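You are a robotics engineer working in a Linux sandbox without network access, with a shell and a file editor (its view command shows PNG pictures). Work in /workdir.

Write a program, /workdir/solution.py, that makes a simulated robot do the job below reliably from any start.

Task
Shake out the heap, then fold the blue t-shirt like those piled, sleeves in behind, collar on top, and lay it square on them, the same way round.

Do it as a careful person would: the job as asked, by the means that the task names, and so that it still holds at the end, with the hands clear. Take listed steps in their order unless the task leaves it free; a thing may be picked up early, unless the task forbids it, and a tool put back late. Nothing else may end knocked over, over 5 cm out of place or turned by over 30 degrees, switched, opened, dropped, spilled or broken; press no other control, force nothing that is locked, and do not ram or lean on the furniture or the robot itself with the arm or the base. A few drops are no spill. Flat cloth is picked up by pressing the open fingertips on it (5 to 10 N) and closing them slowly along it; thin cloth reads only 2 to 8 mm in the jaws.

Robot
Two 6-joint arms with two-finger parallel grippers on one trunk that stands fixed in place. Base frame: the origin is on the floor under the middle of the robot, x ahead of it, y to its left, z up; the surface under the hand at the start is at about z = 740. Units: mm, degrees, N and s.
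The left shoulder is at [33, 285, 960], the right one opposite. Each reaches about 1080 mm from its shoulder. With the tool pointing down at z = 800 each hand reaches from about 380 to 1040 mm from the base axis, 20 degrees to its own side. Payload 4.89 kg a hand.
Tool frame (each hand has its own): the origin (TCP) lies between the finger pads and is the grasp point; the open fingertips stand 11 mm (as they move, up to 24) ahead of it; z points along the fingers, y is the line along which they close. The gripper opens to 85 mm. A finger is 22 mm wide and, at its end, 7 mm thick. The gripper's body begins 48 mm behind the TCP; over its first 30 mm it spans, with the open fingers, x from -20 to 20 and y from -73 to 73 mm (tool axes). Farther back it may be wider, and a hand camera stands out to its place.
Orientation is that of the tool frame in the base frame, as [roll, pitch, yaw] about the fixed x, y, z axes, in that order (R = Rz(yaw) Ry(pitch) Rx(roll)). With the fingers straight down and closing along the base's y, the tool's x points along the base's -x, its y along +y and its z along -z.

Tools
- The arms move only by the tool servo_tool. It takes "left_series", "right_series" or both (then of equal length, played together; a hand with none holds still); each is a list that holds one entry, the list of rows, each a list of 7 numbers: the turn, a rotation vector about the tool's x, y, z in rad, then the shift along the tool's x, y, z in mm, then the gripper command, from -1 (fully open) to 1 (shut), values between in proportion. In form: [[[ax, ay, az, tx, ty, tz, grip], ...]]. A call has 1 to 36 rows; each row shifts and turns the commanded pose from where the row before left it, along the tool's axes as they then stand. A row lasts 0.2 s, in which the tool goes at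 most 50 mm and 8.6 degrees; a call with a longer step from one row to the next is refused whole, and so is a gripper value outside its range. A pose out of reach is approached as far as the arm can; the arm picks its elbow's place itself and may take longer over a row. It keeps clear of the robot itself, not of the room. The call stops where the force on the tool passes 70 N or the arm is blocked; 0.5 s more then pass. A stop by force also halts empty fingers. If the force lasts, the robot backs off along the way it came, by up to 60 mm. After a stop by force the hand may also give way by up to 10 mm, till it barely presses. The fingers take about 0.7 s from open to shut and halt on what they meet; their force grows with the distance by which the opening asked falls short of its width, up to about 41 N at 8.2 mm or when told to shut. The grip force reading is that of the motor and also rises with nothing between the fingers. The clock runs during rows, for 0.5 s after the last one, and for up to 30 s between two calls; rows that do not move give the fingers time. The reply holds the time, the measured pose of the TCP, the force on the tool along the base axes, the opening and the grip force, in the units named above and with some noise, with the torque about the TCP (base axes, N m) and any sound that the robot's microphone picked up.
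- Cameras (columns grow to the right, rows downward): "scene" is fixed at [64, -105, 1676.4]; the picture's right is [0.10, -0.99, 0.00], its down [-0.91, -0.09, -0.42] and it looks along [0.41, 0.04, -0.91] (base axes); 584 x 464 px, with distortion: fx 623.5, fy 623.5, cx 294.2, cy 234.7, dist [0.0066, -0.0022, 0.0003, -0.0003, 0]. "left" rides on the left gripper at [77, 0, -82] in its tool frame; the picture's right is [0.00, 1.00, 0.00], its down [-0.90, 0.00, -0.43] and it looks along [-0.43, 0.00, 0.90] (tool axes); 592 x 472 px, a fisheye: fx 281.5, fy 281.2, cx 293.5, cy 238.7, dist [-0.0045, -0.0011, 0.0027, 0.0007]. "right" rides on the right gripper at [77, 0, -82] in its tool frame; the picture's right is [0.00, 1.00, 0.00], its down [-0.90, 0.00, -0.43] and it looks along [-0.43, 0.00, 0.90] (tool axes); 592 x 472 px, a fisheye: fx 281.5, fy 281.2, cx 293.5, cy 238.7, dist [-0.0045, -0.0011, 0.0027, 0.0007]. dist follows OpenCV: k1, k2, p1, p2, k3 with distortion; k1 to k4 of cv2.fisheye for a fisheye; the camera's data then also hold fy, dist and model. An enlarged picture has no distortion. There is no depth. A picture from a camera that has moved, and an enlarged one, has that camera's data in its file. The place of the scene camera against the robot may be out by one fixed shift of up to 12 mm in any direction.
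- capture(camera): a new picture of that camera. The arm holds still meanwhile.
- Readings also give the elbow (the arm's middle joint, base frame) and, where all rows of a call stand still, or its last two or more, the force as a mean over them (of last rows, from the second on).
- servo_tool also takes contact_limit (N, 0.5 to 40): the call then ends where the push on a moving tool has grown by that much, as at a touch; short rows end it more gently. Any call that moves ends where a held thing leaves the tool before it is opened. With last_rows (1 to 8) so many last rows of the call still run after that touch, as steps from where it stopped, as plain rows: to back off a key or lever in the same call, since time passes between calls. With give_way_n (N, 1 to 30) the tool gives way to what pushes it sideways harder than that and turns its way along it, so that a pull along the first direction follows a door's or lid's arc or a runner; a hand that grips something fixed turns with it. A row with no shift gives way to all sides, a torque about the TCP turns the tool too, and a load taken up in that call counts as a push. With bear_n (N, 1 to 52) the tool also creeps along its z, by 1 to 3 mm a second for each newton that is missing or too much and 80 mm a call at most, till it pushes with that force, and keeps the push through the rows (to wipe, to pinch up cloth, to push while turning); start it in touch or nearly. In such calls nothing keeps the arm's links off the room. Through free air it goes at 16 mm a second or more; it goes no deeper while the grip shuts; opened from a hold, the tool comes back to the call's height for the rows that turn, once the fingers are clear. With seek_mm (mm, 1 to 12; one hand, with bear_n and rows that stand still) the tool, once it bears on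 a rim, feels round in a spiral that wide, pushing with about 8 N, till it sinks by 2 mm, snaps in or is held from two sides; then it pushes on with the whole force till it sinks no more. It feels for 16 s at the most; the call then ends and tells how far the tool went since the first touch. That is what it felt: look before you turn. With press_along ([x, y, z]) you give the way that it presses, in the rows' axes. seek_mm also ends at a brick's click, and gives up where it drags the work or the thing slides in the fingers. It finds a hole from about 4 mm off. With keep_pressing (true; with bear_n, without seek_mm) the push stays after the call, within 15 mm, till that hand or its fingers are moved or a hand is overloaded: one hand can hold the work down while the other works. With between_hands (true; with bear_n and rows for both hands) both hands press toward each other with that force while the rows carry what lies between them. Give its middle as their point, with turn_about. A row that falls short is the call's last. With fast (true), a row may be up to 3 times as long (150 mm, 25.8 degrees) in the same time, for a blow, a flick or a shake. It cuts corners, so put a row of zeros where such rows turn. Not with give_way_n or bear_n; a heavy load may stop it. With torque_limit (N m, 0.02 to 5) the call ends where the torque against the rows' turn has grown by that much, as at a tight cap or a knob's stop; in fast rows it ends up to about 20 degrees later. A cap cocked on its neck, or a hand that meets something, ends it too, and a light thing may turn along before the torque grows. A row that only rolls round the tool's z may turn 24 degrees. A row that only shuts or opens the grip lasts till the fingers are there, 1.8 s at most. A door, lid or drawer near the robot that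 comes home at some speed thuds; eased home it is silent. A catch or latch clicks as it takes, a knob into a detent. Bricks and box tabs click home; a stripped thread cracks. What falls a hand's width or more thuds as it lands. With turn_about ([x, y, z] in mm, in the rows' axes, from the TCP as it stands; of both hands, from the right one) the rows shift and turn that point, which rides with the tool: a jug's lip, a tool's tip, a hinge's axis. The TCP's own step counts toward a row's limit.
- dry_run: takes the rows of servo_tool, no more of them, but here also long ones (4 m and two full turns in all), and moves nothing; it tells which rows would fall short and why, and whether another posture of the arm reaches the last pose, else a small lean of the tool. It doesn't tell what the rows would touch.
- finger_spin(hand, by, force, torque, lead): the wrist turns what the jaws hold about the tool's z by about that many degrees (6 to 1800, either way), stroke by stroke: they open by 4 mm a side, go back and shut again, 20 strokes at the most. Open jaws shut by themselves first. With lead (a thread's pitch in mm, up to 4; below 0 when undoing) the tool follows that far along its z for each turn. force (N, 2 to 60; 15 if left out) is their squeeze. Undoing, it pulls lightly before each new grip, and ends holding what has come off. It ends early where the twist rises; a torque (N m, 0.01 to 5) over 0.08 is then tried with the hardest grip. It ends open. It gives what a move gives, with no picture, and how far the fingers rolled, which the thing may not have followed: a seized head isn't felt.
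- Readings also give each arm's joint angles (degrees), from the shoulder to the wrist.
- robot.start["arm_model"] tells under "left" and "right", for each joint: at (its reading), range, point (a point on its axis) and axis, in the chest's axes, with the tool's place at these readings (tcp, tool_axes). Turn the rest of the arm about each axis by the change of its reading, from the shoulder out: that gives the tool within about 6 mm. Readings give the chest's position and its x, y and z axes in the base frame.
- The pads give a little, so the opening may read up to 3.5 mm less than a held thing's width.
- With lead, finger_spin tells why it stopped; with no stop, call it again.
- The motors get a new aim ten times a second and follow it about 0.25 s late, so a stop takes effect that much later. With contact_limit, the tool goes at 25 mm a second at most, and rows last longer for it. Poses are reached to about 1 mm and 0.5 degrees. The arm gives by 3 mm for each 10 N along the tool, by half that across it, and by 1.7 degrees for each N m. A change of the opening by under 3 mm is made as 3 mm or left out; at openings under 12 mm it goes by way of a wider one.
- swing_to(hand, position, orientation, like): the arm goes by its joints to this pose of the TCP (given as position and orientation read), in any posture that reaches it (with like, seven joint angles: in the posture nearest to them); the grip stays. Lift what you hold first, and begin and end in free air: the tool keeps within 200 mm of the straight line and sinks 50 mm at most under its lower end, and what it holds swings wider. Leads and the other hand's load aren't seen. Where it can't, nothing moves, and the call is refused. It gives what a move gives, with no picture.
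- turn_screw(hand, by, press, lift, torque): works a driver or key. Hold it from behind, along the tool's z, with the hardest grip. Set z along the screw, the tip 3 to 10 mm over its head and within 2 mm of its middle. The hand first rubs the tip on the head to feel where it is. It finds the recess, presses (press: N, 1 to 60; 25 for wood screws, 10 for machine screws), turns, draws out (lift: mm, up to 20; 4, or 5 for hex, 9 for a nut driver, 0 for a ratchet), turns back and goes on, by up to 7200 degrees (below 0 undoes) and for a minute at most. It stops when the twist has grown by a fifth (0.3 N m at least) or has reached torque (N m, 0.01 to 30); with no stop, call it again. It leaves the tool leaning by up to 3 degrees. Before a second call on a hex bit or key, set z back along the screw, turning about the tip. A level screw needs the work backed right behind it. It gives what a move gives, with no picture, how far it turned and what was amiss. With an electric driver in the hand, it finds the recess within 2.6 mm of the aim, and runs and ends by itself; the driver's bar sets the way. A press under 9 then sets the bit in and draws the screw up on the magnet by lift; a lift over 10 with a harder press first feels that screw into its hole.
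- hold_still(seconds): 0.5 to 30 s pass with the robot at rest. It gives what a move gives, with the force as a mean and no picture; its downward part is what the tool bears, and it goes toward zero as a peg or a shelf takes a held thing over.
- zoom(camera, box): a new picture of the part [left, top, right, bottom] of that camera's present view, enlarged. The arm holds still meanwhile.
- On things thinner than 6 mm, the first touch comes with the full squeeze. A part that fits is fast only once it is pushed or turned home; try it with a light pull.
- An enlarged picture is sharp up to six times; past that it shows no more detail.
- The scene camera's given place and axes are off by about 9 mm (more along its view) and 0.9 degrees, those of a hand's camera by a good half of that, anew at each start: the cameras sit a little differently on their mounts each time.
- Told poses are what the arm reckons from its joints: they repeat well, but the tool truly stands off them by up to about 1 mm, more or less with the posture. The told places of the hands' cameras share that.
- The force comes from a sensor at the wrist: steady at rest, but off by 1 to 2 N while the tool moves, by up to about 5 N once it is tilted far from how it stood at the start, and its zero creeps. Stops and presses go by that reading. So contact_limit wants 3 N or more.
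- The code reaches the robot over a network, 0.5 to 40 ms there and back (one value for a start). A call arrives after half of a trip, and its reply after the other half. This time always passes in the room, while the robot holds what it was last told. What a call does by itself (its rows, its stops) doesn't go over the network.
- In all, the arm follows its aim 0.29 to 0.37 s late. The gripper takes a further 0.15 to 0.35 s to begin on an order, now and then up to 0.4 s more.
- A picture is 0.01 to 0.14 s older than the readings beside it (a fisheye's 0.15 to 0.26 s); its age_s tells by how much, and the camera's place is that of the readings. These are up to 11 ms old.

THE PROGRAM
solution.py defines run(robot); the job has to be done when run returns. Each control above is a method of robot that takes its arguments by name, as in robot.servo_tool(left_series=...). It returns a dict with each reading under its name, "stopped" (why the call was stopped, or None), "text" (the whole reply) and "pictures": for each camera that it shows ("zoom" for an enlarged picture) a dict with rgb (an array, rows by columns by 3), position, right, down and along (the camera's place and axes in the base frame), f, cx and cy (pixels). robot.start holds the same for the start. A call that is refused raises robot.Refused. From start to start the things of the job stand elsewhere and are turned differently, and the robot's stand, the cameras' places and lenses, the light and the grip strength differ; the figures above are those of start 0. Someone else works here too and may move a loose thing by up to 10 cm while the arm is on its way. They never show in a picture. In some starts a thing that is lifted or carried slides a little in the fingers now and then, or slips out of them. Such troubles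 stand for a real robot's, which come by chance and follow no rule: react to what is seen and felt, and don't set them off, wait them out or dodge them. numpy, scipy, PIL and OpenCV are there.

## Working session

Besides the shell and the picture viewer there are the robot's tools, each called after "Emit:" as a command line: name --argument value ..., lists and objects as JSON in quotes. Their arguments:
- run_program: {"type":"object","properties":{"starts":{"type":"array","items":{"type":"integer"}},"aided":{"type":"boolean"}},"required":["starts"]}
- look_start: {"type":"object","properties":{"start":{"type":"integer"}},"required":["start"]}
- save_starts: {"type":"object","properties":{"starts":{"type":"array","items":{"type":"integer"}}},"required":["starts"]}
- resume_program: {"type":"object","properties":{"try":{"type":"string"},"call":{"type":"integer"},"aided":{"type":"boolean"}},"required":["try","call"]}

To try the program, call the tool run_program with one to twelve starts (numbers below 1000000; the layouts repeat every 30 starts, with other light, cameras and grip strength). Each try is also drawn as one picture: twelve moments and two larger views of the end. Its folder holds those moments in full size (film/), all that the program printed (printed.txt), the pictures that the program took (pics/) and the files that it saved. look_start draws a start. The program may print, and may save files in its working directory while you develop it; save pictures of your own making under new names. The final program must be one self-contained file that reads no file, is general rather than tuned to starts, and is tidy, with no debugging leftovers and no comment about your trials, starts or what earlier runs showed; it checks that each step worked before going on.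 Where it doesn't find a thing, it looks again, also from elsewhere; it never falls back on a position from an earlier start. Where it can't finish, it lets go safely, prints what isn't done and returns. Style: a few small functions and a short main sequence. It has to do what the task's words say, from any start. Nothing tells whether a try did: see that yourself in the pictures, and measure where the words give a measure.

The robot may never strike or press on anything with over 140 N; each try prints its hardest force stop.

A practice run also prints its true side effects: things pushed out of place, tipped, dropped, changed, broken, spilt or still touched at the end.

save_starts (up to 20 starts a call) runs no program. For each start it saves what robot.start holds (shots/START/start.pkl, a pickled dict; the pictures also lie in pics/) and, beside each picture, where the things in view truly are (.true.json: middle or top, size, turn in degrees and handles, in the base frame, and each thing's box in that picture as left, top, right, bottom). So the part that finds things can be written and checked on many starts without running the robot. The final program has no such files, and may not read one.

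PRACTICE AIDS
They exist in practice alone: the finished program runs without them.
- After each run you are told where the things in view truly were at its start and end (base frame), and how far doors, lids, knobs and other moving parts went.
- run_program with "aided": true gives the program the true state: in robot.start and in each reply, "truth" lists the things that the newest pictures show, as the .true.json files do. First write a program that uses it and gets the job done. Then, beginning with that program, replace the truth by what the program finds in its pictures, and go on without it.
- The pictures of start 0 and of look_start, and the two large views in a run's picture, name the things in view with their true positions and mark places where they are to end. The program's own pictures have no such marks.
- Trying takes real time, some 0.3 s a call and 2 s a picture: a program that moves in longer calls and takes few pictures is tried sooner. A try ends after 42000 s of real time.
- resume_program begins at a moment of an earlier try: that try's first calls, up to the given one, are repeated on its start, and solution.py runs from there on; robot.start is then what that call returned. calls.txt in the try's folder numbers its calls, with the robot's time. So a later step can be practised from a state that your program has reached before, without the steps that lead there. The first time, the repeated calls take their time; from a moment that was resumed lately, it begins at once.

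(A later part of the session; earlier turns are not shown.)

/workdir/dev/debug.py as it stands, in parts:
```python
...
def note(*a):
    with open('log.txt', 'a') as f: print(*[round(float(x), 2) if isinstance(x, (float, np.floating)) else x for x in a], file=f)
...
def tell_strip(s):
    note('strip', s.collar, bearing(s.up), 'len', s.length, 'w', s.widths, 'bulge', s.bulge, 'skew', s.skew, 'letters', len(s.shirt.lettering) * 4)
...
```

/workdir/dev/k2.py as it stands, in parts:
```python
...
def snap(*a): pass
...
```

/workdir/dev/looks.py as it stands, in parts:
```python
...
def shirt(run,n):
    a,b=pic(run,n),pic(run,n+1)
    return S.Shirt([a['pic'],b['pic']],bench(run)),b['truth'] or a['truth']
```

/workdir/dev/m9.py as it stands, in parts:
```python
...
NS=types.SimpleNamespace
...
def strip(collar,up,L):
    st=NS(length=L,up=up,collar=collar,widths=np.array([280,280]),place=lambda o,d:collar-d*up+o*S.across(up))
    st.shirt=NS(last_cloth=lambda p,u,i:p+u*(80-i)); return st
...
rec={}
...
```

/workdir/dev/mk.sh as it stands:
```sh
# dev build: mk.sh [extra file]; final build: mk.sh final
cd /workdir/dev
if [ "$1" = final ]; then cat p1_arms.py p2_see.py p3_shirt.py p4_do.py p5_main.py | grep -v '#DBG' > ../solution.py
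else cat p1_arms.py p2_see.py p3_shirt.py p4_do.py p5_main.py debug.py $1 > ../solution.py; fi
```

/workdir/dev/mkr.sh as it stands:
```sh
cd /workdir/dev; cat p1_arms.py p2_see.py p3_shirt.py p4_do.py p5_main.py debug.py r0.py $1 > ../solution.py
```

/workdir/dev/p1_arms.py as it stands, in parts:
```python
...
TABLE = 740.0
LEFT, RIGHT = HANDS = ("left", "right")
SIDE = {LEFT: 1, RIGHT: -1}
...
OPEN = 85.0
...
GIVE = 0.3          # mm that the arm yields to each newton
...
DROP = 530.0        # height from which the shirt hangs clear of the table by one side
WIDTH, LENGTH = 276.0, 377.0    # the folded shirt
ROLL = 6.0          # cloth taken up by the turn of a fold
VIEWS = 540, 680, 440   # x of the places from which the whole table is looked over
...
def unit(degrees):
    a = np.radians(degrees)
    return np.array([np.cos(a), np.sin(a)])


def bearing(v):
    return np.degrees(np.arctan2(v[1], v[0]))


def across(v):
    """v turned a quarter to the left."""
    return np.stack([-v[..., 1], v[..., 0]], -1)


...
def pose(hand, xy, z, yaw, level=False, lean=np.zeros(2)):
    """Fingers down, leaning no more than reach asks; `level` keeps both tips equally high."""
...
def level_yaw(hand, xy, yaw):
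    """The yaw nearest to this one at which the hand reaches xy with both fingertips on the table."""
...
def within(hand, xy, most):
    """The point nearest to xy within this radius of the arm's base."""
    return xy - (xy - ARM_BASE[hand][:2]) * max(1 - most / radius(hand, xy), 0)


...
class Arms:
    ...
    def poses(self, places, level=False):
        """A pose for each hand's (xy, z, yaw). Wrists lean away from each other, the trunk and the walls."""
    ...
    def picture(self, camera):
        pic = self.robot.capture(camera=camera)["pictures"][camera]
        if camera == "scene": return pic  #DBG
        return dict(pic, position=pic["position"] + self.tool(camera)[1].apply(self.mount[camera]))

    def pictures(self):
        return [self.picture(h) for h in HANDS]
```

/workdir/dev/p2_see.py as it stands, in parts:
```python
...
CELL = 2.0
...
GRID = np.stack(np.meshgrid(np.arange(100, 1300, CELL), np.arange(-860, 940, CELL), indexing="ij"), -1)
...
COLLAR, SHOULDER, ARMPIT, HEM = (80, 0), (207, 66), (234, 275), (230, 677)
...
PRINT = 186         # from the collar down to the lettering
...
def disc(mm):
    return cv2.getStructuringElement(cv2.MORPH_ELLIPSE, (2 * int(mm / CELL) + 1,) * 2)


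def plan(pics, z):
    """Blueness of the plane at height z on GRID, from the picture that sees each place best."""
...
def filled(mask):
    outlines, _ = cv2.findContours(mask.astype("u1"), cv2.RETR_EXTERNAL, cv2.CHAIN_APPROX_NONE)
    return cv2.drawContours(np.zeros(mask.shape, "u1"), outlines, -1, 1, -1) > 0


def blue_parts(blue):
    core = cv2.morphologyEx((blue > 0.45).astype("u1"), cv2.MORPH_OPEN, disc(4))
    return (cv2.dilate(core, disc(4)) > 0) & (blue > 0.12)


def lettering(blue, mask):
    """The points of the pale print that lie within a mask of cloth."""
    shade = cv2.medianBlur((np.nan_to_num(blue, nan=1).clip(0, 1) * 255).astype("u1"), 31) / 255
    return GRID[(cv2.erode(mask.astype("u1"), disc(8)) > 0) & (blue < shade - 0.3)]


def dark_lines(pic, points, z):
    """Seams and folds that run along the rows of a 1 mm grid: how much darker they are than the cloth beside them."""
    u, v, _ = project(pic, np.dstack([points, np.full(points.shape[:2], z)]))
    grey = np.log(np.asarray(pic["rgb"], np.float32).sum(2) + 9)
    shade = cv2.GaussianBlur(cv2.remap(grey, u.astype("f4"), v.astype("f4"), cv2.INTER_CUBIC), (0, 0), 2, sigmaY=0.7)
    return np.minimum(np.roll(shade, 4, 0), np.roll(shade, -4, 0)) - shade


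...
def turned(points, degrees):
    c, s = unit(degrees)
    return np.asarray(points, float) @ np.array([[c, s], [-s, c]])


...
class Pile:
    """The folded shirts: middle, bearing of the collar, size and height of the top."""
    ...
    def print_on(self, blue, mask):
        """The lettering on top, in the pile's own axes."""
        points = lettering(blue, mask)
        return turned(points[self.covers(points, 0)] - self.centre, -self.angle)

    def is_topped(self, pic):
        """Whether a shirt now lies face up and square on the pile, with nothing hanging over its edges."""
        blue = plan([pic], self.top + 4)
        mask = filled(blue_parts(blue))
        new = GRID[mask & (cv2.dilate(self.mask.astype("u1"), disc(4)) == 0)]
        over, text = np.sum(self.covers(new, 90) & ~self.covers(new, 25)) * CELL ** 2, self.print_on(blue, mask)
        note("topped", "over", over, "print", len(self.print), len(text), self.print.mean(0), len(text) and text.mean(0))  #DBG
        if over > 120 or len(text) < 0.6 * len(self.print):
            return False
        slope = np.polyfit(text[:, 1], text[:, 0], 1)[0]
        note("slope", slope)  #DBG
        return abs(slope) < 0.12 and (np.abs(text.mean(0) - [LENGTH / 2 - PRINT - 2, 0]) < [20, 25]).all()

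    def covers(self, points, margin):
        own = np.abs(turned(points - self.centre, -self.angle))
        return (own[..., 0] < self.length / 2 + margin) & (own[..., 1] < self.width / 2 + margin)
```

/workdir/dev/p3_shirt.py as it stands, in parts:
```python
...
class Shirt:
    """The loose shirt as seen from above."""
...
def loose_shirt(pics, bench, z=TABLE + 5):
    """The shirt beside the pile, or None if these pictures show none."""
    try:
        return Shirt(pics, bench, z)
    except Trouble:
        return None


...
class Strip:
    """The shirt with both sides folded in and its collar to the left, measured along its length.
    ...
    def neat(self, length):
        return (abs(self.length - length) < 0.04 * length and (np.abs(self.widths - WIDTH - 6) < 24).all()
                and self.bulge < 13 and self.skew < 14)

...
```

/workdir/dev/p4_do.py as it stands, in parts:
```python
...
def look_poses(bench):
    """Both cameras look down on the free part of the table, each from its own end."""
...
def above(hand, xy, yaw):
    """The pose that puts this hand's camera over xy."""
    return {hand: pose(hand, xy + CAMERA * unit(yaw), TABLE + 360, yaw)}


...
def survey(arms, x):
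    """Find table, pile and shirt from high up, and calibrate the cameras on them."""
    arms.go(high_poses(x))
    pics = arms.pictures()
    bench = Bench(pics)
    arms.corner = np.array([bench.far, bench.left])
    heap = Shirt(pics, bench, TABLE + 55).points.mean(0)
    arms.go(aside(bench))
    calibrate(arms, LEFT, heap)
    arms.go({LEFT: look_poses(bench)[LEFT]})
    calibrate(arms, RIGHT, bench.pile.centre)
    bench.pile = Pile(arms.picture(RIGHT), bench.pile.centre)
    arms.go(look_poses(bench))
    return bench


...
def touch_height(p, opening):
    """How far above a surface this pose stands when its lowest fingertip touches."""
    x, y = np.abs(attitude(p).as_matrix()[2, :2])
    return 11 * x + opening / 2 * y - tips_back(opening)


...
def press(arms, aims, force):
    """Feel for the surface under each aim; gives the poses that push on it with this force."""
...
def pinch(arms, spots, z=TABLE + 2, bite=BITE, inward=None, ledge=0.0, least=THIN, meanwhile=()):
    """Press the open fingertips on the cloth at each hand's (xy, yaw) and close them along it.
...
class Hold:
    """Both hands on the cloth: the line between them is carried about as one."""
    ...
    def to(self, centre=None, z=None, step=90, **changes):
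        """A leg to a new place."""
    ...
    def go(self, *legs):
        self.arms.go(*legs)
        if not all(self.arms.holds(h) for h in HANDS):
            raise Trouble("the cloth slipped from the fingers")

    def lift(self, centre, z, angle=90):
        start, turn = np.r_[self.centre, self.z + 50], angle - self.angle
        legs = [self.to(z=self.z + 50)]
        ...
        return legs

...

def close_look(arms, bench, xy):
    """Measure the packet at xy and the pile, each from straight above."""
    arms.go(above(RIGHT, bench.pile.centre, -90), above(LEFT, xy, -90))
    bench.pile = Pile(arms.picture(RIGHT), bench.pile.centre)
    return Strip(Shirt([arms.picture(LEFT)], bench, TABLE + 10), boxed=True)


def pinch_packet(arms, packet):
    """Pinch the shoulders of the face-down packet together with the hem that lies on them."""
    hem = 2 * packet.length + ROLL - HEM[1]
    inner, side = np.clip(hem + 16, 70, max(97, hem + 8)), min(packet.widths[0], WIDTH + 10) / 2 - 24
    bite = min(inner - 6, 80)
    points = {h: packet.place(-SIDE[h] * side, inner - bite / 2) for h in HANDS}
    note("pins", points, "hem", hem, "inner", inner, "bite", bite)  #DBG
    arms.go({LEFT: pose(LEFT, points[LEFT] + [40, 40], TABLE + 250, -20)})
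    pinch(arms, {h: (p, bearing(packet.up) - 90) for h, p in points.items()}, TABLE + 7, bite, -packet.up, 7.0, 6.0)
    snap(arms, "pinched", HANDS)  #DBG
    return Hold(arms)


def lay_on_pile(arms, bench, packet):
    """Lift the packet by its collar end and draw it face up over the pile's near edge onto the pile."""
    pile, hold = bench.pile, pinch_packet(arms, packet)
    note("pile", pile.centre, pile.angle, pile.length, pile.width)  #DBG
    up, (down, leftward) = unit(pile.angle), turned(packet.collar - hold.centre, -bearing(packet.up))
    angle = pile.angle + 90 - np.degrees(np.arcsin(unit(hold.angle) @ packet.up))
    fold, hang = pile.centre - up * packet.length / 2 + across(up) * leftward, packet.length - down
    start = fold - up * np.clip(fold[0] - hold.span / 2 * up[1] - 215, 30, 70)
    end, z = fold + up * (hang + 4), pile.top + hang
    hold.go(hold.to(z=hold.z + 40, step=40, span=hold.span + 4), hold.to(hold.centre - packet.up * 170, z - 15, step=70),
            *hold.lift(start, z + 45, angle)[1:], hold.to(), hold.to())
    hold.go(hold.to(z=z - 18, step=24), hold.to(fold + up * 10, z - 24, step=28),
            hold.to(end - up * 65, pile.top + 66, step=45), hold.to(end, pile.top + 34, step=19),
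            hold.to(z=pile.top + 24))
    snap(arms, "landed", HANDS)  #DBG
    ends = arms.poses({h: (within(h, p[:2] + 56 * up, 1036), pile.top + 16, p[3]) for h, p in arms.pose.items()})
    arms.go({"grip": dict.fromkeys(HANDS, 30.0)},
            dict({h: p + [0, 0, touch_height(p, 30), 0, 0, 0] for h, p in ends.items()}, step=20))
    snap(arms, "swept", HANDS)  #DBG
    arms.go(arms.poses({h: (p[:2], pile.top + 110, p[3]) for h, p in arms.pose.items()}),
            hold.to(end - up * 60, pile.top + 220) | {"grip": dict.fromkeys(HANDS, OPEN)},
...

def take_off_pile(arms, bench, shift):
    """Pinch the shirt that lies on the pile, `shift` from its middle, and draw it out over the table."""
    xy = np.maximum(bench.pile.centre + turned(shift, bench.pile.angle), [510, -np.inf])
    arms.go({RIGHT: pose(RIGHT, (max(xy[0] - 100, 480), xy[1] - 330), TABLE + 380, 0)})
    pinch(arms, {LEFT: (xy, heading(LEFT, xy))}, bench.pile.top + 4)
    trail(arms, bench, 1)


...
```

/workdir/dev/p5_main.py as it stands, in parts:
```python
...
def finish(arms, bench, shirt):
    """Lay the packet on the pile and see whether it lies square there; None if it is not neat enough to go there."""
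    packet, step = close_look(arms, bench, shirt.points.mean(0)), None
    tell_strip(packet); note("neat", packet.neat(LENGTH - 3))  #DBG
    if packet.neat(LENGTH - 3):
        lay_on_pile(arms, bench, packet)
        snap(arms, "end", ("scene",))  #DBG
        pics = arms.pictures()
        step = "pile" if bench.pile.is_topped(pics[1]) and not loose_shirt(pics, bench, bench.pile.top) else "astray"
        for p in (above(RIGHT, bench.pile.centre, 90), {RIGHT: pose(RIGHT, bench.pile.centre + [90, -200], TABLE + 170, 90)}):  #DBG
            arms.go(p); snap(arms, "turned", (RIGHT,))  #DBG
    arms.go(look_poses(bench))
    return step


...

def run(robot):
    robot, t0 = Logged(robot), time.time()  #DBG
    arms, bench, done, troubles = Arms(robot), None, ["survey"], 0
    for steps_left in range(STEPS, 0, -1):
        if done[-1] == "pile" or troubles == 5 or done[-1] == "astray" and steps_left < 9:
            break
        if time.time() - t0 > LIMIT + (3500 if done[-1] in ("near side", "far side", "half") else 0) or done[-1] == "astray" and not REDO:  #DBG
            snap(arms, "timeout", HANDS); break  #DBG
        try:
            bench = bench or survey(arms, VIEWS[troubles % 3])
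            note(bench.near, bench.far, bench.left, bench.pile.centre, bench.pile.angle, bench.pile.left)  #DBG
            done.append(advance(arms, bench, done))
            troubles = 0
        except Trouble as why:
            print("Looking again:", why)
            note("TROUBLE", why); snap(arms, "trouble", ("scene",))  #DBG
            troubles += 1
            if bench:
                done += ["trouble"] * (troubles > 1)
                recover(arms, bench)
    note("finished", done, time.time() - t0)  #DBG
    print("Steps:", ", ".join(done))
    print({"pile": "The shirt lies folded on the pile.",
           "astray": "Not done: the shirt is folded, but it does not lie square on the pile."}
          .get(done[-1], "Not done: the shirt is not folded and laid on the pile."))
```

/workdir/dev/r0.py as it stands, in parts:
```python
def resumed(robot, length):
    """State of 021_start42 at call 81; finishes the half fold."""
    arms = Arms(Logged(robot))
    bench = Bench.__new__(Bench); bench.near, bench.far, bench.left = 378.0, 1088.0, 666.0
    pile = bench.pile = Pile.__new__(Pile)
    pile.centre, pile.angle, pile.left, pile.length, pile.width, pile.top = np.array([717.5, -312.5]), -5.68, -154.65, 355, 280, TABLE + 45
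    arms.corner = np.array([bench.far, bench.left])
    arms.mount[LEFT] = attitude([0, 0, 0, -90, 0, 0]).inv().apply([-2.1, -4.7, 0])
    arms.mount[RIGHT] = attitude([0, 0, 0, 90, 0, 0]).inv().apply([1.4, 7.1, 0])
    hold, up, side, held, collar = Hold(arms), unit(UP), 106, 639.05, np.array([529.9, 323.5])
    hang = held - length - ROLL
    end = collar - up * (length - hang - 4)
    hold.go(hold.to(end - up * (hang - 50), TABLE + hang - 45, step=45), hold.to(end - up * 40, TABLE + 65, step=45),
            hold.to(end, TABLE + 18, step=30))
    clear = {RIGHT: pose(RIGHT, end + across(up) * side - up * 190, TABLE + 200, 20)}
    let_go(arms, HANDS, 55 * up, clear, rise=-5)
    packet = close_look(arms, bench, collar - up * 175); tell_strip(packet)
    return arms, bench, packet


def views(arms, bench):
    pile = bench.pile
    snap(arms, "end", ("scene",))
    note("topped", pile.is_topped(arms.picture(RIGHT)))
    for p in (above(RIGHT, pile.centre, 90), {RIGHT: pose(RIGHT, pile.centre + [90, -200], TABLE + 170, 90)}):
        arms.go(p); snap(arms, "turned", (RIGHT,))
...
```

View /workdir/out/m.png

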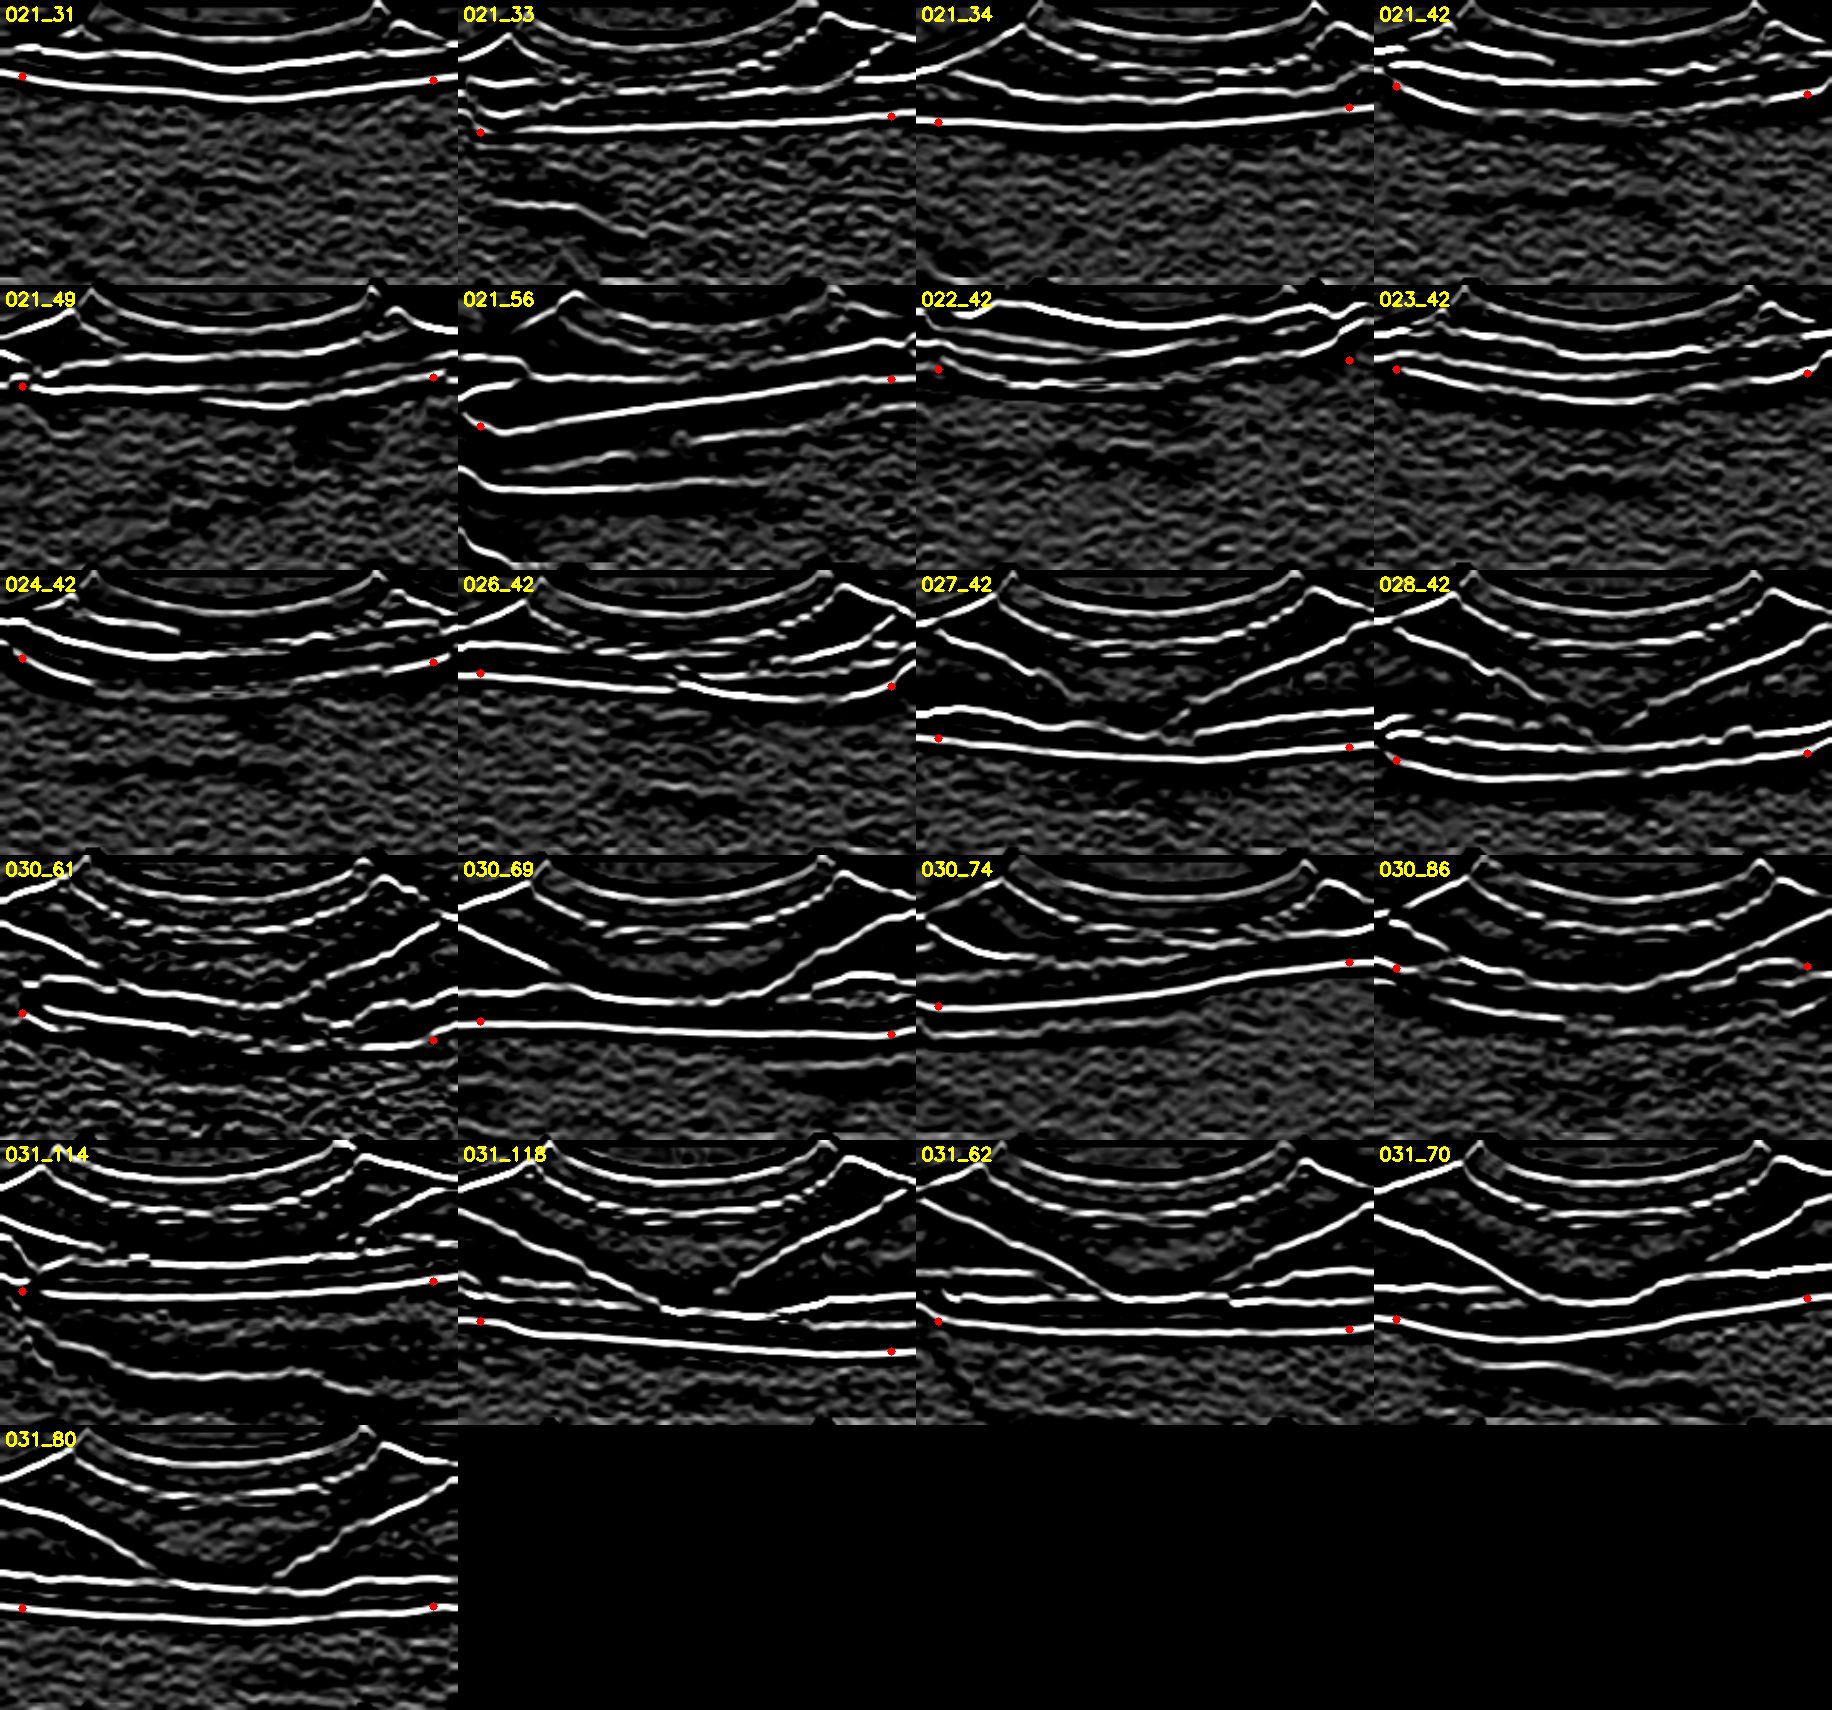

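```bash
cd /workdir/dev; python - <<'E'
def sub(f,a,b):
    s=open(f).read(); assert s.count(a)==1,(f,a,s.count(a)); open(f,'w').write(s.replace(a,b))
sub('p1_arms.py','WIDTH, LENGTH = 276.0, 377.0    # the folded shirt\n','WIDTH, LENGTH = 276.0, 367.0    # the folded shirt\nDRAW = 26.0         # how far its top half is drawn out on the pile, to smooth it\n')
s=open('p2_see.py').read()
a=s.index('    def is_topped('); b=s.index('    def covers(')
s=s[:a]+s[b:]+'''

class Top:
    """The shirt that has been laid on the pile, placed by its lettering."""

    def __init__(self, pic, pile):
        self.pic, self.pile, blue = pic, pile, plan([pic], pile.top + 4)
        mask = filled(blue_parts(blue))
        new = GRID[mask & (cv2.dilate(pile.mask.astype("u1"), disc(4)) == 0)]
        self.overhang = np.sum(pile.covers(new, 90) & ~pile.covers(new, 25)) * CELL ** 2
        text = pile.print_on(blue, mask)
        self.face_up = len(text) > max(0.6 * len(pile.print), 20)
        self.print = text.mean(0) if self.face_up else np.zeros(2)
        self.turn = -np.degrees(np.arctan(np.polyfit(text[:, 1], text[:, 0], 1)[0])) if self.face_up else 0.0
        self.angle, self.short = pile.angle + self.turn, LENGTH / 2 - PRINT + 5 - self.print[0]
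        note("top", self.face_up, "over", self.overhang, "print", self.print, "turn", self.turn, "short", self.short, "curl", self.curl(1), self.curl(-1))  #DBG

    def place(self, up, left):
        own = self.print + turned(np.stack([up, left], -1), self.turn)
        return self.pile.centre + turned(own, self.pile.angle)

    def curl(self, side):
        """The area of folds on this shoulder, where nothing but smooth cloth should be."""
        up, out = np.mgrid[70:170, 0:125]
        shoulder = (up > 90) & (out < 115) & (up < np.minimum(81 + 80 * (np.maximum(out - 14, 0) / 86) ** 2.3, 150))
        return np.sum(shoulder & (dark_lines(self.pic, self.place(up, side * out), self.pile.top + 12) > 0.045))

    def in_place(self, short):
        """Whether it lies face up and square, with its collar no more than `short` from its due place."""
        return (self.face_up and self.overhang <= 120 and abs(self.turn) < 7
                and abs(self.print[1]) < 25 and -20 < self.short < short)
'''
open('p2_see.py','w').write(s)

s=open('p4_do.py').read()
a=s.index('def close_look('); b=s.index('def take_off_pile(')
s=s[:a]+'''def close_look(arms, bench, xy):
    """Measure the pile and the packet at xy, each from straight above. Gives the packet and the depth of its hem."""
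    arms.go(above(RIGHT, bench.pile.centre, -90), above(LEFT, xy + [0, 50], -90))
    bench.pile, pic = Pile(arms.picture(RIGHT), bench.pile.centre), arms.picture(LEFT)
    packet = Strip(Shirt([pic], bench, TABLE + 10), boxed=True)
    note("hem", packet.hem(pic))  #DBG
    return packet, max(*packet.hem(pic), 2 * packet.length + ROLL - HEM[1])


def pinch_packet(arms, packet, hem):
    """Pinch the shoulders of the face-down packet together with the hem that lies on them."""
    inner, side = max(hem + 12, 72), min(packet.widths[0], WIDTH + 10) / 2 - 24
    bite = min(inner - 6, 84)
    points = {h: packet.place(-SIDE[h] * side, inner - bite / 2) for h in HANDS}
    note("pins", points, "hem", hem, "inner", inner, "bite", bite)  #DBG
    arms.go({LEFT: pose(LEFT, points[LEFT] + [40, 40], TABLE + 250, -20)})
    pinch(arms, {h: (p, bearing(packet.up) - 90) for h, p in points.items()}, TABLE + 7, bite, -packet.up, 7.0, 6.0)
    snap(arms, "pinched", HANDS)  #DBG
    return Hold(arms)


def lay_on_pile(arms, bench, packet, hem):
    """Lift the packet by its collar end and draw it face up over the pile's near edge onto the pile."""
    pile, hold = bench.pile, pinch_packet(arms, packet, hem)
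    note("pile", pile.centre, pile.angle, pile.length, pile.width)  #DBG
    up, (down, leftward) = unit(pile.angle), turned(packet.collar - hold.centre, -bearing(packet.up))
    angle = pile.angle + 90 - np.degrees(np.arcsin(unit(hold.angle) @ packet.up))
    fold, hang = pile.centre - up * LENGTH / 2 + across(up) * leftward, packet.length - down
    start = fold - up * np.clip(fold[0] - hold.span / 2 * up[1] - 215, 30, 70)
    end, z = fold + up * (LENGTH - DRAW + 9 - down), pile.top + hang
    hold.go(hold.to(z=hold.z + 40, step=40, span=hold.span + 4), hold.to(hold.centre - packet.up * 170, z - 15, step=70),
            *hold.lift(start, z + 45, angle)[1:], hold.to(), hold.to())
    hold.go(hold.to(z=z - 27, step=24), hold.to(fold + up * 10, z - 33, step=28),
            hold.to(end - up * 65, pile.top + 66, step=45), hold.to(end, pile.top + 34, step=19),
            hold.to(z=pile.top + 24))
    snap(arms, "landed", HANDS)  #DBG
    ends = arms.poses({h: (within(h, p[:2] + 62 * up, 1036), pile.top + 16, p[3]) for h, p in arms.pose.items()})
    arms.go({"grip": dict.fromkeys(HANDS, 30.0)},
            dict({h: p + [0, 0, touch_height(p, 30), 0, 0, 0] for h, p in ends.items()}, step=20))
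    arms.go(arms.poses({h: (p[:2], pile.top + 110, p[3]) for h, p in arms.pose.items()}),
            hold.to(end - up * 60, pile.top + 220) | {"grip": dict.fromkeys(HANDS, OPEN)},
            {LEFT: look_poses(bench)[LEFT]}, above(RIGHT, pile.centre, -90))
    return Top(arms.picture(RIGHT), pile)


def stroke(arms, top, start, way, opening, heights):
    """Touch the shirt on the pile at `start` with the right hand, stroke it along `way` and look at it again.

    `heights` are those of the fingertips over the surface first touched, at the stroke's two ends."""
    yaw = level_yaw(RIGHT, start + way, top.angle)

    def over(xy, z):
        p = pose(RIGHT, xy, z, yaw, level=True)
        return p + [0, 0, touch_height(p, opening), 0, 0, 0]

    z = top.pile.top + 8
    arms.go({RIGHT: over(start, z + 80), "grip": {RIGHT: opening}}, {RIGHT: over(start, z + 18), "step": 65}, {})
    z += press(arms, {RIGHT: over(start, z)}, 4)[RIGHT][2] - over(start, z)[2] + 4 * GIVE
    note("stroke", start, way, "surface", z)  #DBG
    arms.go({RIGHT: over(start, z + heights[0])}, {RIGHT: over(start + way, z + heights[1]), "step": 12}, {})
    snap(arms, "stroked", (RIGHT,))  #DBG
    arms.go({RIGHT: over(start + way, z + 20), "step": 20}, {RIGHT: over(start + way, z + 90)},
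            above(RIGHT, top.pile.centre, -90) | {"grip": {RIGHT: OPEN}})
    return Top(arms.picture(RIGHT), top.pile)


def smooth(arms, top):
    """Brush the collar flat where it has turned over, and draw the top half out by it to the pile's far edge."""
    for side in (1, -1, 1, -1):
        if top.in_place(70) and top.curl(side) > 60:
            top = stroke(arms, top, top.place(75, side * 85), 115 * unit(top.angle), 40.0, (2, -2))
    for _ in range(2):
        if top.in_place(70) and top.short > 8:
            top = stroke(arms, top, top.place(PRINT - 45, 0), (top.short + 2) * unit(top.angle), 76.0, (-1.2, -1.2))
    return top


'''+s[b:]
open('p4_do.py','w').write(s)

s=open('p5_main.py').read()
a=s.index('    packet, step = close_look'); b=s.index('        for p in (above(RIGHT')
s=s[:a]+'''    (packet, hem), step = close_look(arms, bench, shirt.points.mean(0)), None
    tell_strip(packet); note("neat", packet.neat(LENGTH - 7))  #DBG
    if packet.neat(LENGTH - 7) and hem < 95:
        top = smooth(arms, lay_on_pile(arms, bench, packet, hem))
        snap(arms, "end", ("scene",))  #DBG
        square = top.in_place(20) and max(top.curl(1), top.curl(-1)) <= 90
        step = "pile" if square and not loose_shirt(arms.pictures(), bench, bench.pile.top) else "astray"
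'''+s[b:]
open('p5_main.py','w').write(s)

s=open('r0.py').read()
s=s.replace("packet = close_look(arms, bench, collar - up * 175); tell_strip(packet)\n    return arms, bench, packet","packet, hem = close_look(arms, bench, collar - up * 175); tell_strip(packet)\n    pile = bench.pile\n    return arms, bench, packet, hem")
s=s.replace('''    note("topped", pile.is_topped(arms.picture(RIGHT)))\n''','''    arms.picture(RIGHT)\n''')
open('r0.py','w').write(s)
open('r5.py','w').write('''

def run(robot):
    arms, bench, packet, hem = resumed(robot, 366)
    try:
        top = lay_on_pile(arms, bench, packet, hem)
        snap(arms, "laid", ("scene",))
        smooth(arms, top)
    except Trouble as why:
        note("TROUBLE", why); snap(arms, "trouble", ("scene", "left", "right")); return
    views(arms, bench)
''')
E
cat m9.py; cat mall.sh; cat mock.py | head -80; grep -h "^press" ../runs/031_start80/log.txt | tail -8
```

```text
# kinematic check of all handling steps on every layout, with made-up cloth
import sys,os,glob,pickle; sys.path[:0]=['/workdir','/workdir/dev']; os.chdir('/tmp')
import solution as S, numpy as np, types
from mock import Mock
S.press=lambda arms,aims,f:(arms.go(aims),aims)[1]
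S.snap=lambda *a:0
S.note=lambda *a:0
S.Arms.holds=lambda s,h,least=0: s.opening[h]==0
NS=types.SimpleNamespace
PILE=S.Pile
def bench(s):
    S.Pile=PILE; return pickle.load(open(f'/workdir/dev/cache/bench{s}.pkl','rb'))
def strip(collar,up,L):
    st=NS(length=L,up=up,collar=collar,widths=np.array([280,280]),place=lambda o,d:collar-d*up+o*S.across(up))
    st.shirt=NS(last_cloth=lambda p,u,i:p+u*(80-i)); return st
S.Arms.pictures=lambda s:0
def stretch(self,most):
    self.go(self.to(self.centre - S.unit(self.angle) * (self.true-self.span) / 2, span=self.true))
S.Hold.stretch=stretch
rec={}
old=S.let_go
def let_go(arms,hands,slide,*after,**k):
    rec['p']={h:arms.pose[h][:2].copy() for h in hands}; old(arms,hands,slide,*after,**k)
S.let_go=let_go
oldp=S.pinch
def pinch(arms,spots,*a,**k):
    oldp(arms,spots,*a,**k)
    if V: print('     pinch',{h:(S.np.round(arms.pose[h]).astype(int).tolist(),round(spots[h][1]),round(S.radius(h,spots[h][0]))) for h in spots})
S.pinch=pinch
V='v' in sys.argv[1] if __name__=='__main__' else 0
def say(*a):
    if V: print(*a)
if __name__=='__main__':
  what=sys.argv[1]
  for s in map(int,sys.argv[2:]):
   try:
    b=bench(s); m=Mock(s); m.bench=b; a=S.Arms(S.Logged(m)); a.corner=np.array([b.far,b.left]); print('==',s,b.near,b.far,b.left,round(b.pile.left))
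    a.go({h: S.pose(h, (540, 260 * S.SIDE[h]), S.TABLE + 460, 0) for h in S.HANDS}); a.go(S.look_poses(b)); pl=b.pile.left
    P=b.pile; S.Pile=lambda *a:P
    def ends(e): S.spread_by_ends(a,b,NS(tip=lambda h,sc:e[h]),None); say('  ends',{h:p.round() for h,p in rec['p'].items()},m.t); return rec['p']
    if 'h' in what:
        heap=[t for t in m.start['truth'] if 'works' in t['name']][0]
        c=np.mean(np.array(heap['own_corners'])[:,:2],0) if 'own_corners' in heap else None
        a.go({h: S.pose(h, (540, 260 * S.SIDE[h]), S.TABLE + 460, 0) for h in S.HANDS}); a.go(S.aside(b))
        for yaw in (90,-90): a.go(S.above('left',np.array(heap.get('middle',c))[:2],yaw))
        a.go({'left':S.look_poses(b)['left']})
        for yaw in (-90,90): a.go(S.above('right',P.centre,yaw))
        a.go(S.look_poses(b))
        S.shake_heap(a,b,NS(middle=lambda:c)); say('  heap',c.round(),m.t)
        tipxy=np.array([max(b.near+170,450),pl+170])*.8+.2*rec['p']['left']
        S.shake_by_tip(a,b,NS(tip=lambda h,sc:tipxy,points=((tipxy+rec['p']['left'])/2)[None]),None); say('  tip',tipxy.round(),m.t)
        S.Hold.true=760
        p=ends({'right':rec['p']['left'].copy(),'left':np.array([min(b.far-110,900),b.left-90])})
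        p=ends({'right':p['right']-[5,0],'left':p['left']-[250,0]})
        S.Hold.true=650; t=m.t
        q=p['right']*.41+p['left']*.59-[410,0]; q[0]=max(q[0],b.near+22,345)
        S.spread_by_side(a,b,{'right':p['right']-[5,0],'left':q},54); say('   -> side',{h:q.round() for h,q in rec['p'].items()},round(m.t-t,1))
        S.spread_by_side(a,b,{'left':p['left']-[130,0],'right':np.array([max(p['right'][0]-400,b.near+30,350),p['right'][1]+170])}); say('   -> side H',round(m.t-t,1))
    if 'f' in what:
        S.Hold.true=645; t=m.t; xc=max(b.near+48,350); y,sp=S.berth(b,645)
        S.spread_by_side(a,b,{'left':np.array([xc+300,y+310]),'right':np.array([xc+340,y-310])},0,np.array([-1.,0])); p=rec['p']
        say('   -> near side',{h:q.round() for h,q in p.items()},round(m.t-t,1)); t=m.t
        collar=p['left']+[113,45]; place=lambda o,d:collar-np.stack([o,d],-1)
        F=NS(match=NS(place=place),side=-1,shirt=NS(depth=np.full(S.GRID.shape[:2],50),bench=b),hem_corner=lambda:place(-214,661))
        F.sleeve=lambda:S.Flank.sleeve(F)
        S.fold_far_side(a,b,F,place(np.array([138,138]),np.array([50,650])))
        say('   -> far side',F.sleeve()-collar,round(m.t-t,1)); t=m.t
        def col(start,up): rec['c']=start+200*up; return rec['c']
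        S.Shirt=lambda *a:NS(neck=col)
        S.fold_in_half(a,b,strip(collar,S.unit(90),684))
        say('   -> half',rec['c'].round(),round(m.t-t,1)); t=m.t
        a.go(S.above('right', P.centre, -90), S.above('left', rec['c']-[0,180], -90))
        S.lay_on_pile(a,b,strip(rec['c'],S.unit(90),368)); say('   -> pile',round(m.t-t,1))
        a.go(S.above('right',P.centre,90)); a.go({'right': S.pose('right', P.centre + [90, -200], S.TABLE + 170, 90)}); a.go(S.look_poses(b))
        for sh in ((-60, 70), (40, 70), (-60, 0)): S.take_off_pile(a,b,sh)
   except S.Trouble as e: print('   TROUBLE',e)
cd /workdir; w=$1; shift
(python dev/m9.py $w $(seq 0 14) > /tmp/a.txt 2>&1 &  python dev/m9.py $w $(seq 15 29) > /tmp/b.txt 2>&1; wait); cat /tmp/a.txt /tmp/b.txt | grep -v -e '^   ->' -e '^   sides' -e '^   pile' -e '^  heap' -e '^  tip' -e '^  ends' | awk '/^==/{h=$0;next} /^ flank/{f=$0;next} {if(h)print h; h=""; print f, $0}' | cut -c1-230
import pickle,sys,json,numpy as np
sys.path.insert(0,'/workdir/dev')
from kin import *
def segdist(a,b,c,d):
    t=np.linspace(0,1,12)[:,None]
    return np.linalg.norm((a+(b-a)*t)[:,None]-(c+(d-c)*t)[None],axis=2).min()
class Mock:
    mock=True
    class Refused(Exception): pass
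    def __init__(s,start,truthfn=None):
        s.start=pickle.load(open(f'/workdir/shots/{start}/start.pkl','rb'))
        s.start['truth']=sum([json.load(open(f'/workdir/shots/{start}/pics/000_{c}.true.json'))['things'] for c in('scene','left','right')],[])
        s.arm={h:Arm(s.start['arm_model'][h]) for h in('left','right')}
        s.q={h:s.arm[h].at.copy() for h in s.arm}; s.t=0; s.g={h:-1 for h in s.arm}; s.truthfn=truthfn; s.issues=[]; s.n=0
    def reply(s):
        r=dict(time=round(s.t,1),stopped=None,text='',pictures={})
        for h in s.arm:
            x,R,_,_=s.arm[h].fk(s.q[h])
            r[h+'_position']=list(x); r[h+'_orientation']=list(Rot.from_matrix(R).as_euler('xyz',degrees=True))
            r[h+'_force']=[0,0,0]; r[h+'_grip_width']=max(4,(1-s.g[h])*42.5); r[h+'_grasp_force']=0
            r[h+'_joint angles']=list(np.degrees(np.insert(s.q[h],2,0)))
        return r
    def caps(s,h):
        x,R,P,A=s.arm[h].fk(s.q[h]); z=R[:,2]; w=55 if s.g[h]<0.5 else 45; o=(P[1]-P[0])/np.linalg.norm(P[1]-P[0])
        return [(P[2],P[3],42),(P[3],P[4],45),(P[4]+(P[4]-P[5])*.4,P[5],45),(P[5]-z*50,x-z*140,45),(x-z*100+R[:,1]*(w-30),x-z*100-R[:,1]*(w-30),35),(x-z*60+R[:,1]*(w-10),x-z*60-R[:,1]*(w-10),18),(x+R@[77,0,-92],x+R@[77,0,-100],22),(x,x-z*50,8),
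                (P[1],P[2]+131*o,54),(P[0],P[1]+15*o,62),(P[2],P[2]+140*o,56)]
    def servo_tool(s,left_series=None,right_series=None,fast=False,**kw):
        s.n+=1
        ser={h:v[0] for h,v in(('left',left_series),('right',right_series)) if v}
        T={h:s.arm[h].fk(s.q[h])[:2] for h in ser}; k=3 if fast else 1; bad={}
        N=len(next(iter(ser.values()))); assert N<=36
        for i in range(N):
            for h in ser:
                r=np.array(ser[h][i]); p,R=T[h]
                if np.linalg.norm(r[3:6])>50*k or np.degrees(np.linalg.norm(r[:3]))>8.6*k: bad[h+' step']=(i,r.round(2).tolist())
                T[h]=p+R@r[3:6],R@Rot.from_rotvec(r[:3]).as_matrix()
                q,e,P=s.arm[h].ik(*T[h],s.q[h])
                if np.degrees(np.abs(q-s.q[h]).max())>40: bad[h+' speed']=(i,np.degrees(q-s.q[h]).round().tolist())
                s.q[h]=q; s.g[h]=r[6]
                if e>2: bad[h+' reach']=(i,round(e),T[h][0].round().tolist(),np.degrees(q).round().tolist())
                low=[min(a[2],b[2])-w for a,b,w in s.caps(h)[:7]]
                if min(low)<745: bad[h+' low']=(i,np.round(low).tolist())
            L,Rr=s.caps('left'),s.caps('right')
            d=min((segdist(a,b,c,e)-w-v,j,k2) for j,(a,b,w) in enumerate(L) for k2,(c,e,v) in enumerate(Rr))
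            if d[0]<(50 if max(d[1:])>7 else 42) and d[0]<bad.get('near',(0,(99,)))[1][0]: bad['near']=(i,(round(d[0]),*d[1:]))
            if getattr(s,'bench',None):
                w=max(max(a[1],c[1])+r for a,c,r in L[:7])+15-s.bench.left
                f=max(max(a[0],c[0])+r for a,c,r in L+Rr)-s.bench.far
                if w>125 and w>bad.get('shelf',(0,0))[1]: bad['shelf']=(i,round(w))
                if f>-12 and f>bad.get('wall',(0,0))[1]: bad['wall']=(i,round(f))
            for h in ser:
                if abs(np.degrees(s.q[h][2]))>152: bad[h+' elbow']=(i,round(np.degrees(s.q[h][2])))
            s.t+=.2
        s.t+=.5
        if bad and not(N<3 and s.issues) and not (N==10 and s.issues and s.issues[-1][0]>=s.n-2): s.issues.append((s.n,bad)); import traceback; print('   !!!',[f.name for f in traceback.extract_stack()[1:-4] if f.name not in('go','play')],bad)
        return s.reply()
    def capture(s,camera):
        s.n+=1
        r=s.reply(); r['pictures']={camera:s.start['pictures'][camera]}
        if s.truthfn: r['truth']=s.truthfn(s,r)
        return r
    def zoom(s,camera,box):
        r=s.capture(camera); r['pictures']['zoom']=r['pictures'][camera]; return r
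press left 736.7 3.8 right 736.7 5.3
press left 736.7 7.1 right 737.3 -0.3
press right 734.8 2.8
press left 736.7 4.2 right 736.7 4.3
press left 736.7 4.6 right 736.7 5.5
press left 736.7 5.7 right 736.7 3.3
press left 738.5 5.2 right 737.4 3.5
press left 731.1 4.6 right 731.1 4.8
```

```bash
cd /workdir/dev; python - <<'E'
def sub(f,a,b):
    s=open(f).read(); assert s.count(a)==1,(f,a,s.count(a)); open(f,'w').write(s.replace(a,b))
sub('p4_do.py','''def stroke(arms, top, start, way, opening, heights):
    """Touch the shirt on the pile at `start` with the right hand, stroke it along `way` and look at it again.

    `heights` are those of the fingertips over the surface first touched, at the stroke's two ends."""
    yaw = level_yaw(RIGHT, start + way, top.angle)
''','''def stroke(arms, top, start, way, opening, thickness, heights):
    """Touch the shirt on the pile at `start` with the right hand, stroke it along `way` and look at it again.

    `heights` are those of the fingertips over the surface first touched, at the stroke's two ends."""
    yaw, z = level_yaw(RIGHT, start + way, top.angle), top.pile.top + thickness
''')
sub('p4_do.py','    z = top.pile.top + 8\n','')
sub('p4_do.py','40.0, (2, -2))','40.0, 12, (2, -2))')
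sub('p4_do.py','76.0, (-1.2, -1.2))','76.0, 5, (-1.2, -1.2))')
sub('m9.py',"S.lay_on_pile(a,b,strip(rec['c'],S.unit(90),368)); say","""def top(pic,pile): return NS(pile=P,angle=P.angle,short=35,in_place=lambda s:1,curl=lambda s:99,place=lambda u,l:P.centre+S.turned([u-25,l],P.angle))
        S.Top=top; S.Arms.picture=lambda s,c:0
        S.smooth(a,S.lay_on_pile(a,b,strip(rec['c'],S.unit(90),360),65)); say""")
sub('m9.py',"rec['c']-[0,180]","rec['c']-[0,130]")
E
cd ..; sh dev/mk.sh; time sh dev/mall.sh f
```

```text
== 0 248.0 894.0 566.0 -227
    !!! ['lay_on_pile'] {'near': (14, (47, 7, 8))}
    !!! ['lay_on_pile'] {'near': (1, (44, 7, 8))}
== 14 444.0 1150.0 804.0 27
    !!! ['lay_on_pile', 'pinch_packet', 'pinch', 'pinch'] {'near': (10, (44, 8, 2))}
== 24 240.0 902.0 474.0 -255
    !!! ['lay_on_pile'] {'near': (16, (47, 7, 8))}
    !!! ['lay_on_pile'] {'near': (2, (38, 7, 8))}
== 26 270.0 888.0 468.0 -358
    !!! ['lay_on_pile'] {'near': (2, (37, 7, 8))}
real	0m48.454s
user	1m33.522s
sys	0m0.398s
```

```bash
cd /workdir; sh dev/mkr.sh r5.py; python -c "import solution"
```

```text
(no output)
```

Emit:
resume_program --try "021_start42" --call 81 --aided true

```text
start 42: the program ran to its end; ended at 217 s after 40 calls; force stops 0; side effects: none; picture: runs/032_start42/film.png
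truly, at the start (base frame, mm): blue works t-shirt middle [628.0, 112.0, 786.0], its own corners (two of the hem, then the upper outer ends) [[734.0, 109.0, 742.0], [698.0, 114.0, 741.0], [703.0, 185.0, 770.0], [707.0, 171.0, 744.0]], the middle of its top edge [565.0, 110.0, 819.0], 13% lying open; folded blue t-shirt middle [719.0, -312.0, 777.0], turned -96.0 degrees; folded blue t-shirt middle [735.0, -315.0, 757.0], turned -98.0 degrees; shirt board middle [715.0, -307.0, 744.0], turned -97.0 degrees
truly, at the end (base frame, mm): blue works t-shirt middle [696.0, -307.0, 799.0], its own corners (two of the hem, then the upper outer ends) [[854.0, -284.0, 797.0], [826.0, -369.0, 796.0], [716.0, -244.0, 805.0], [719.0, -377.0, 797.0]], the middle of its top edge [880.0, -328.0, 789.0], 27% lying open; folded blue t-shirt middle [719.0, -312.0, 777.0], turned -96.0 degrees; folded blue t-shirt middle [735.0, -315.0, 757.0], turned -98.0 degrees; shirt board middle [715.0, -308.0, 744.0], turned -97.0 degrees
```

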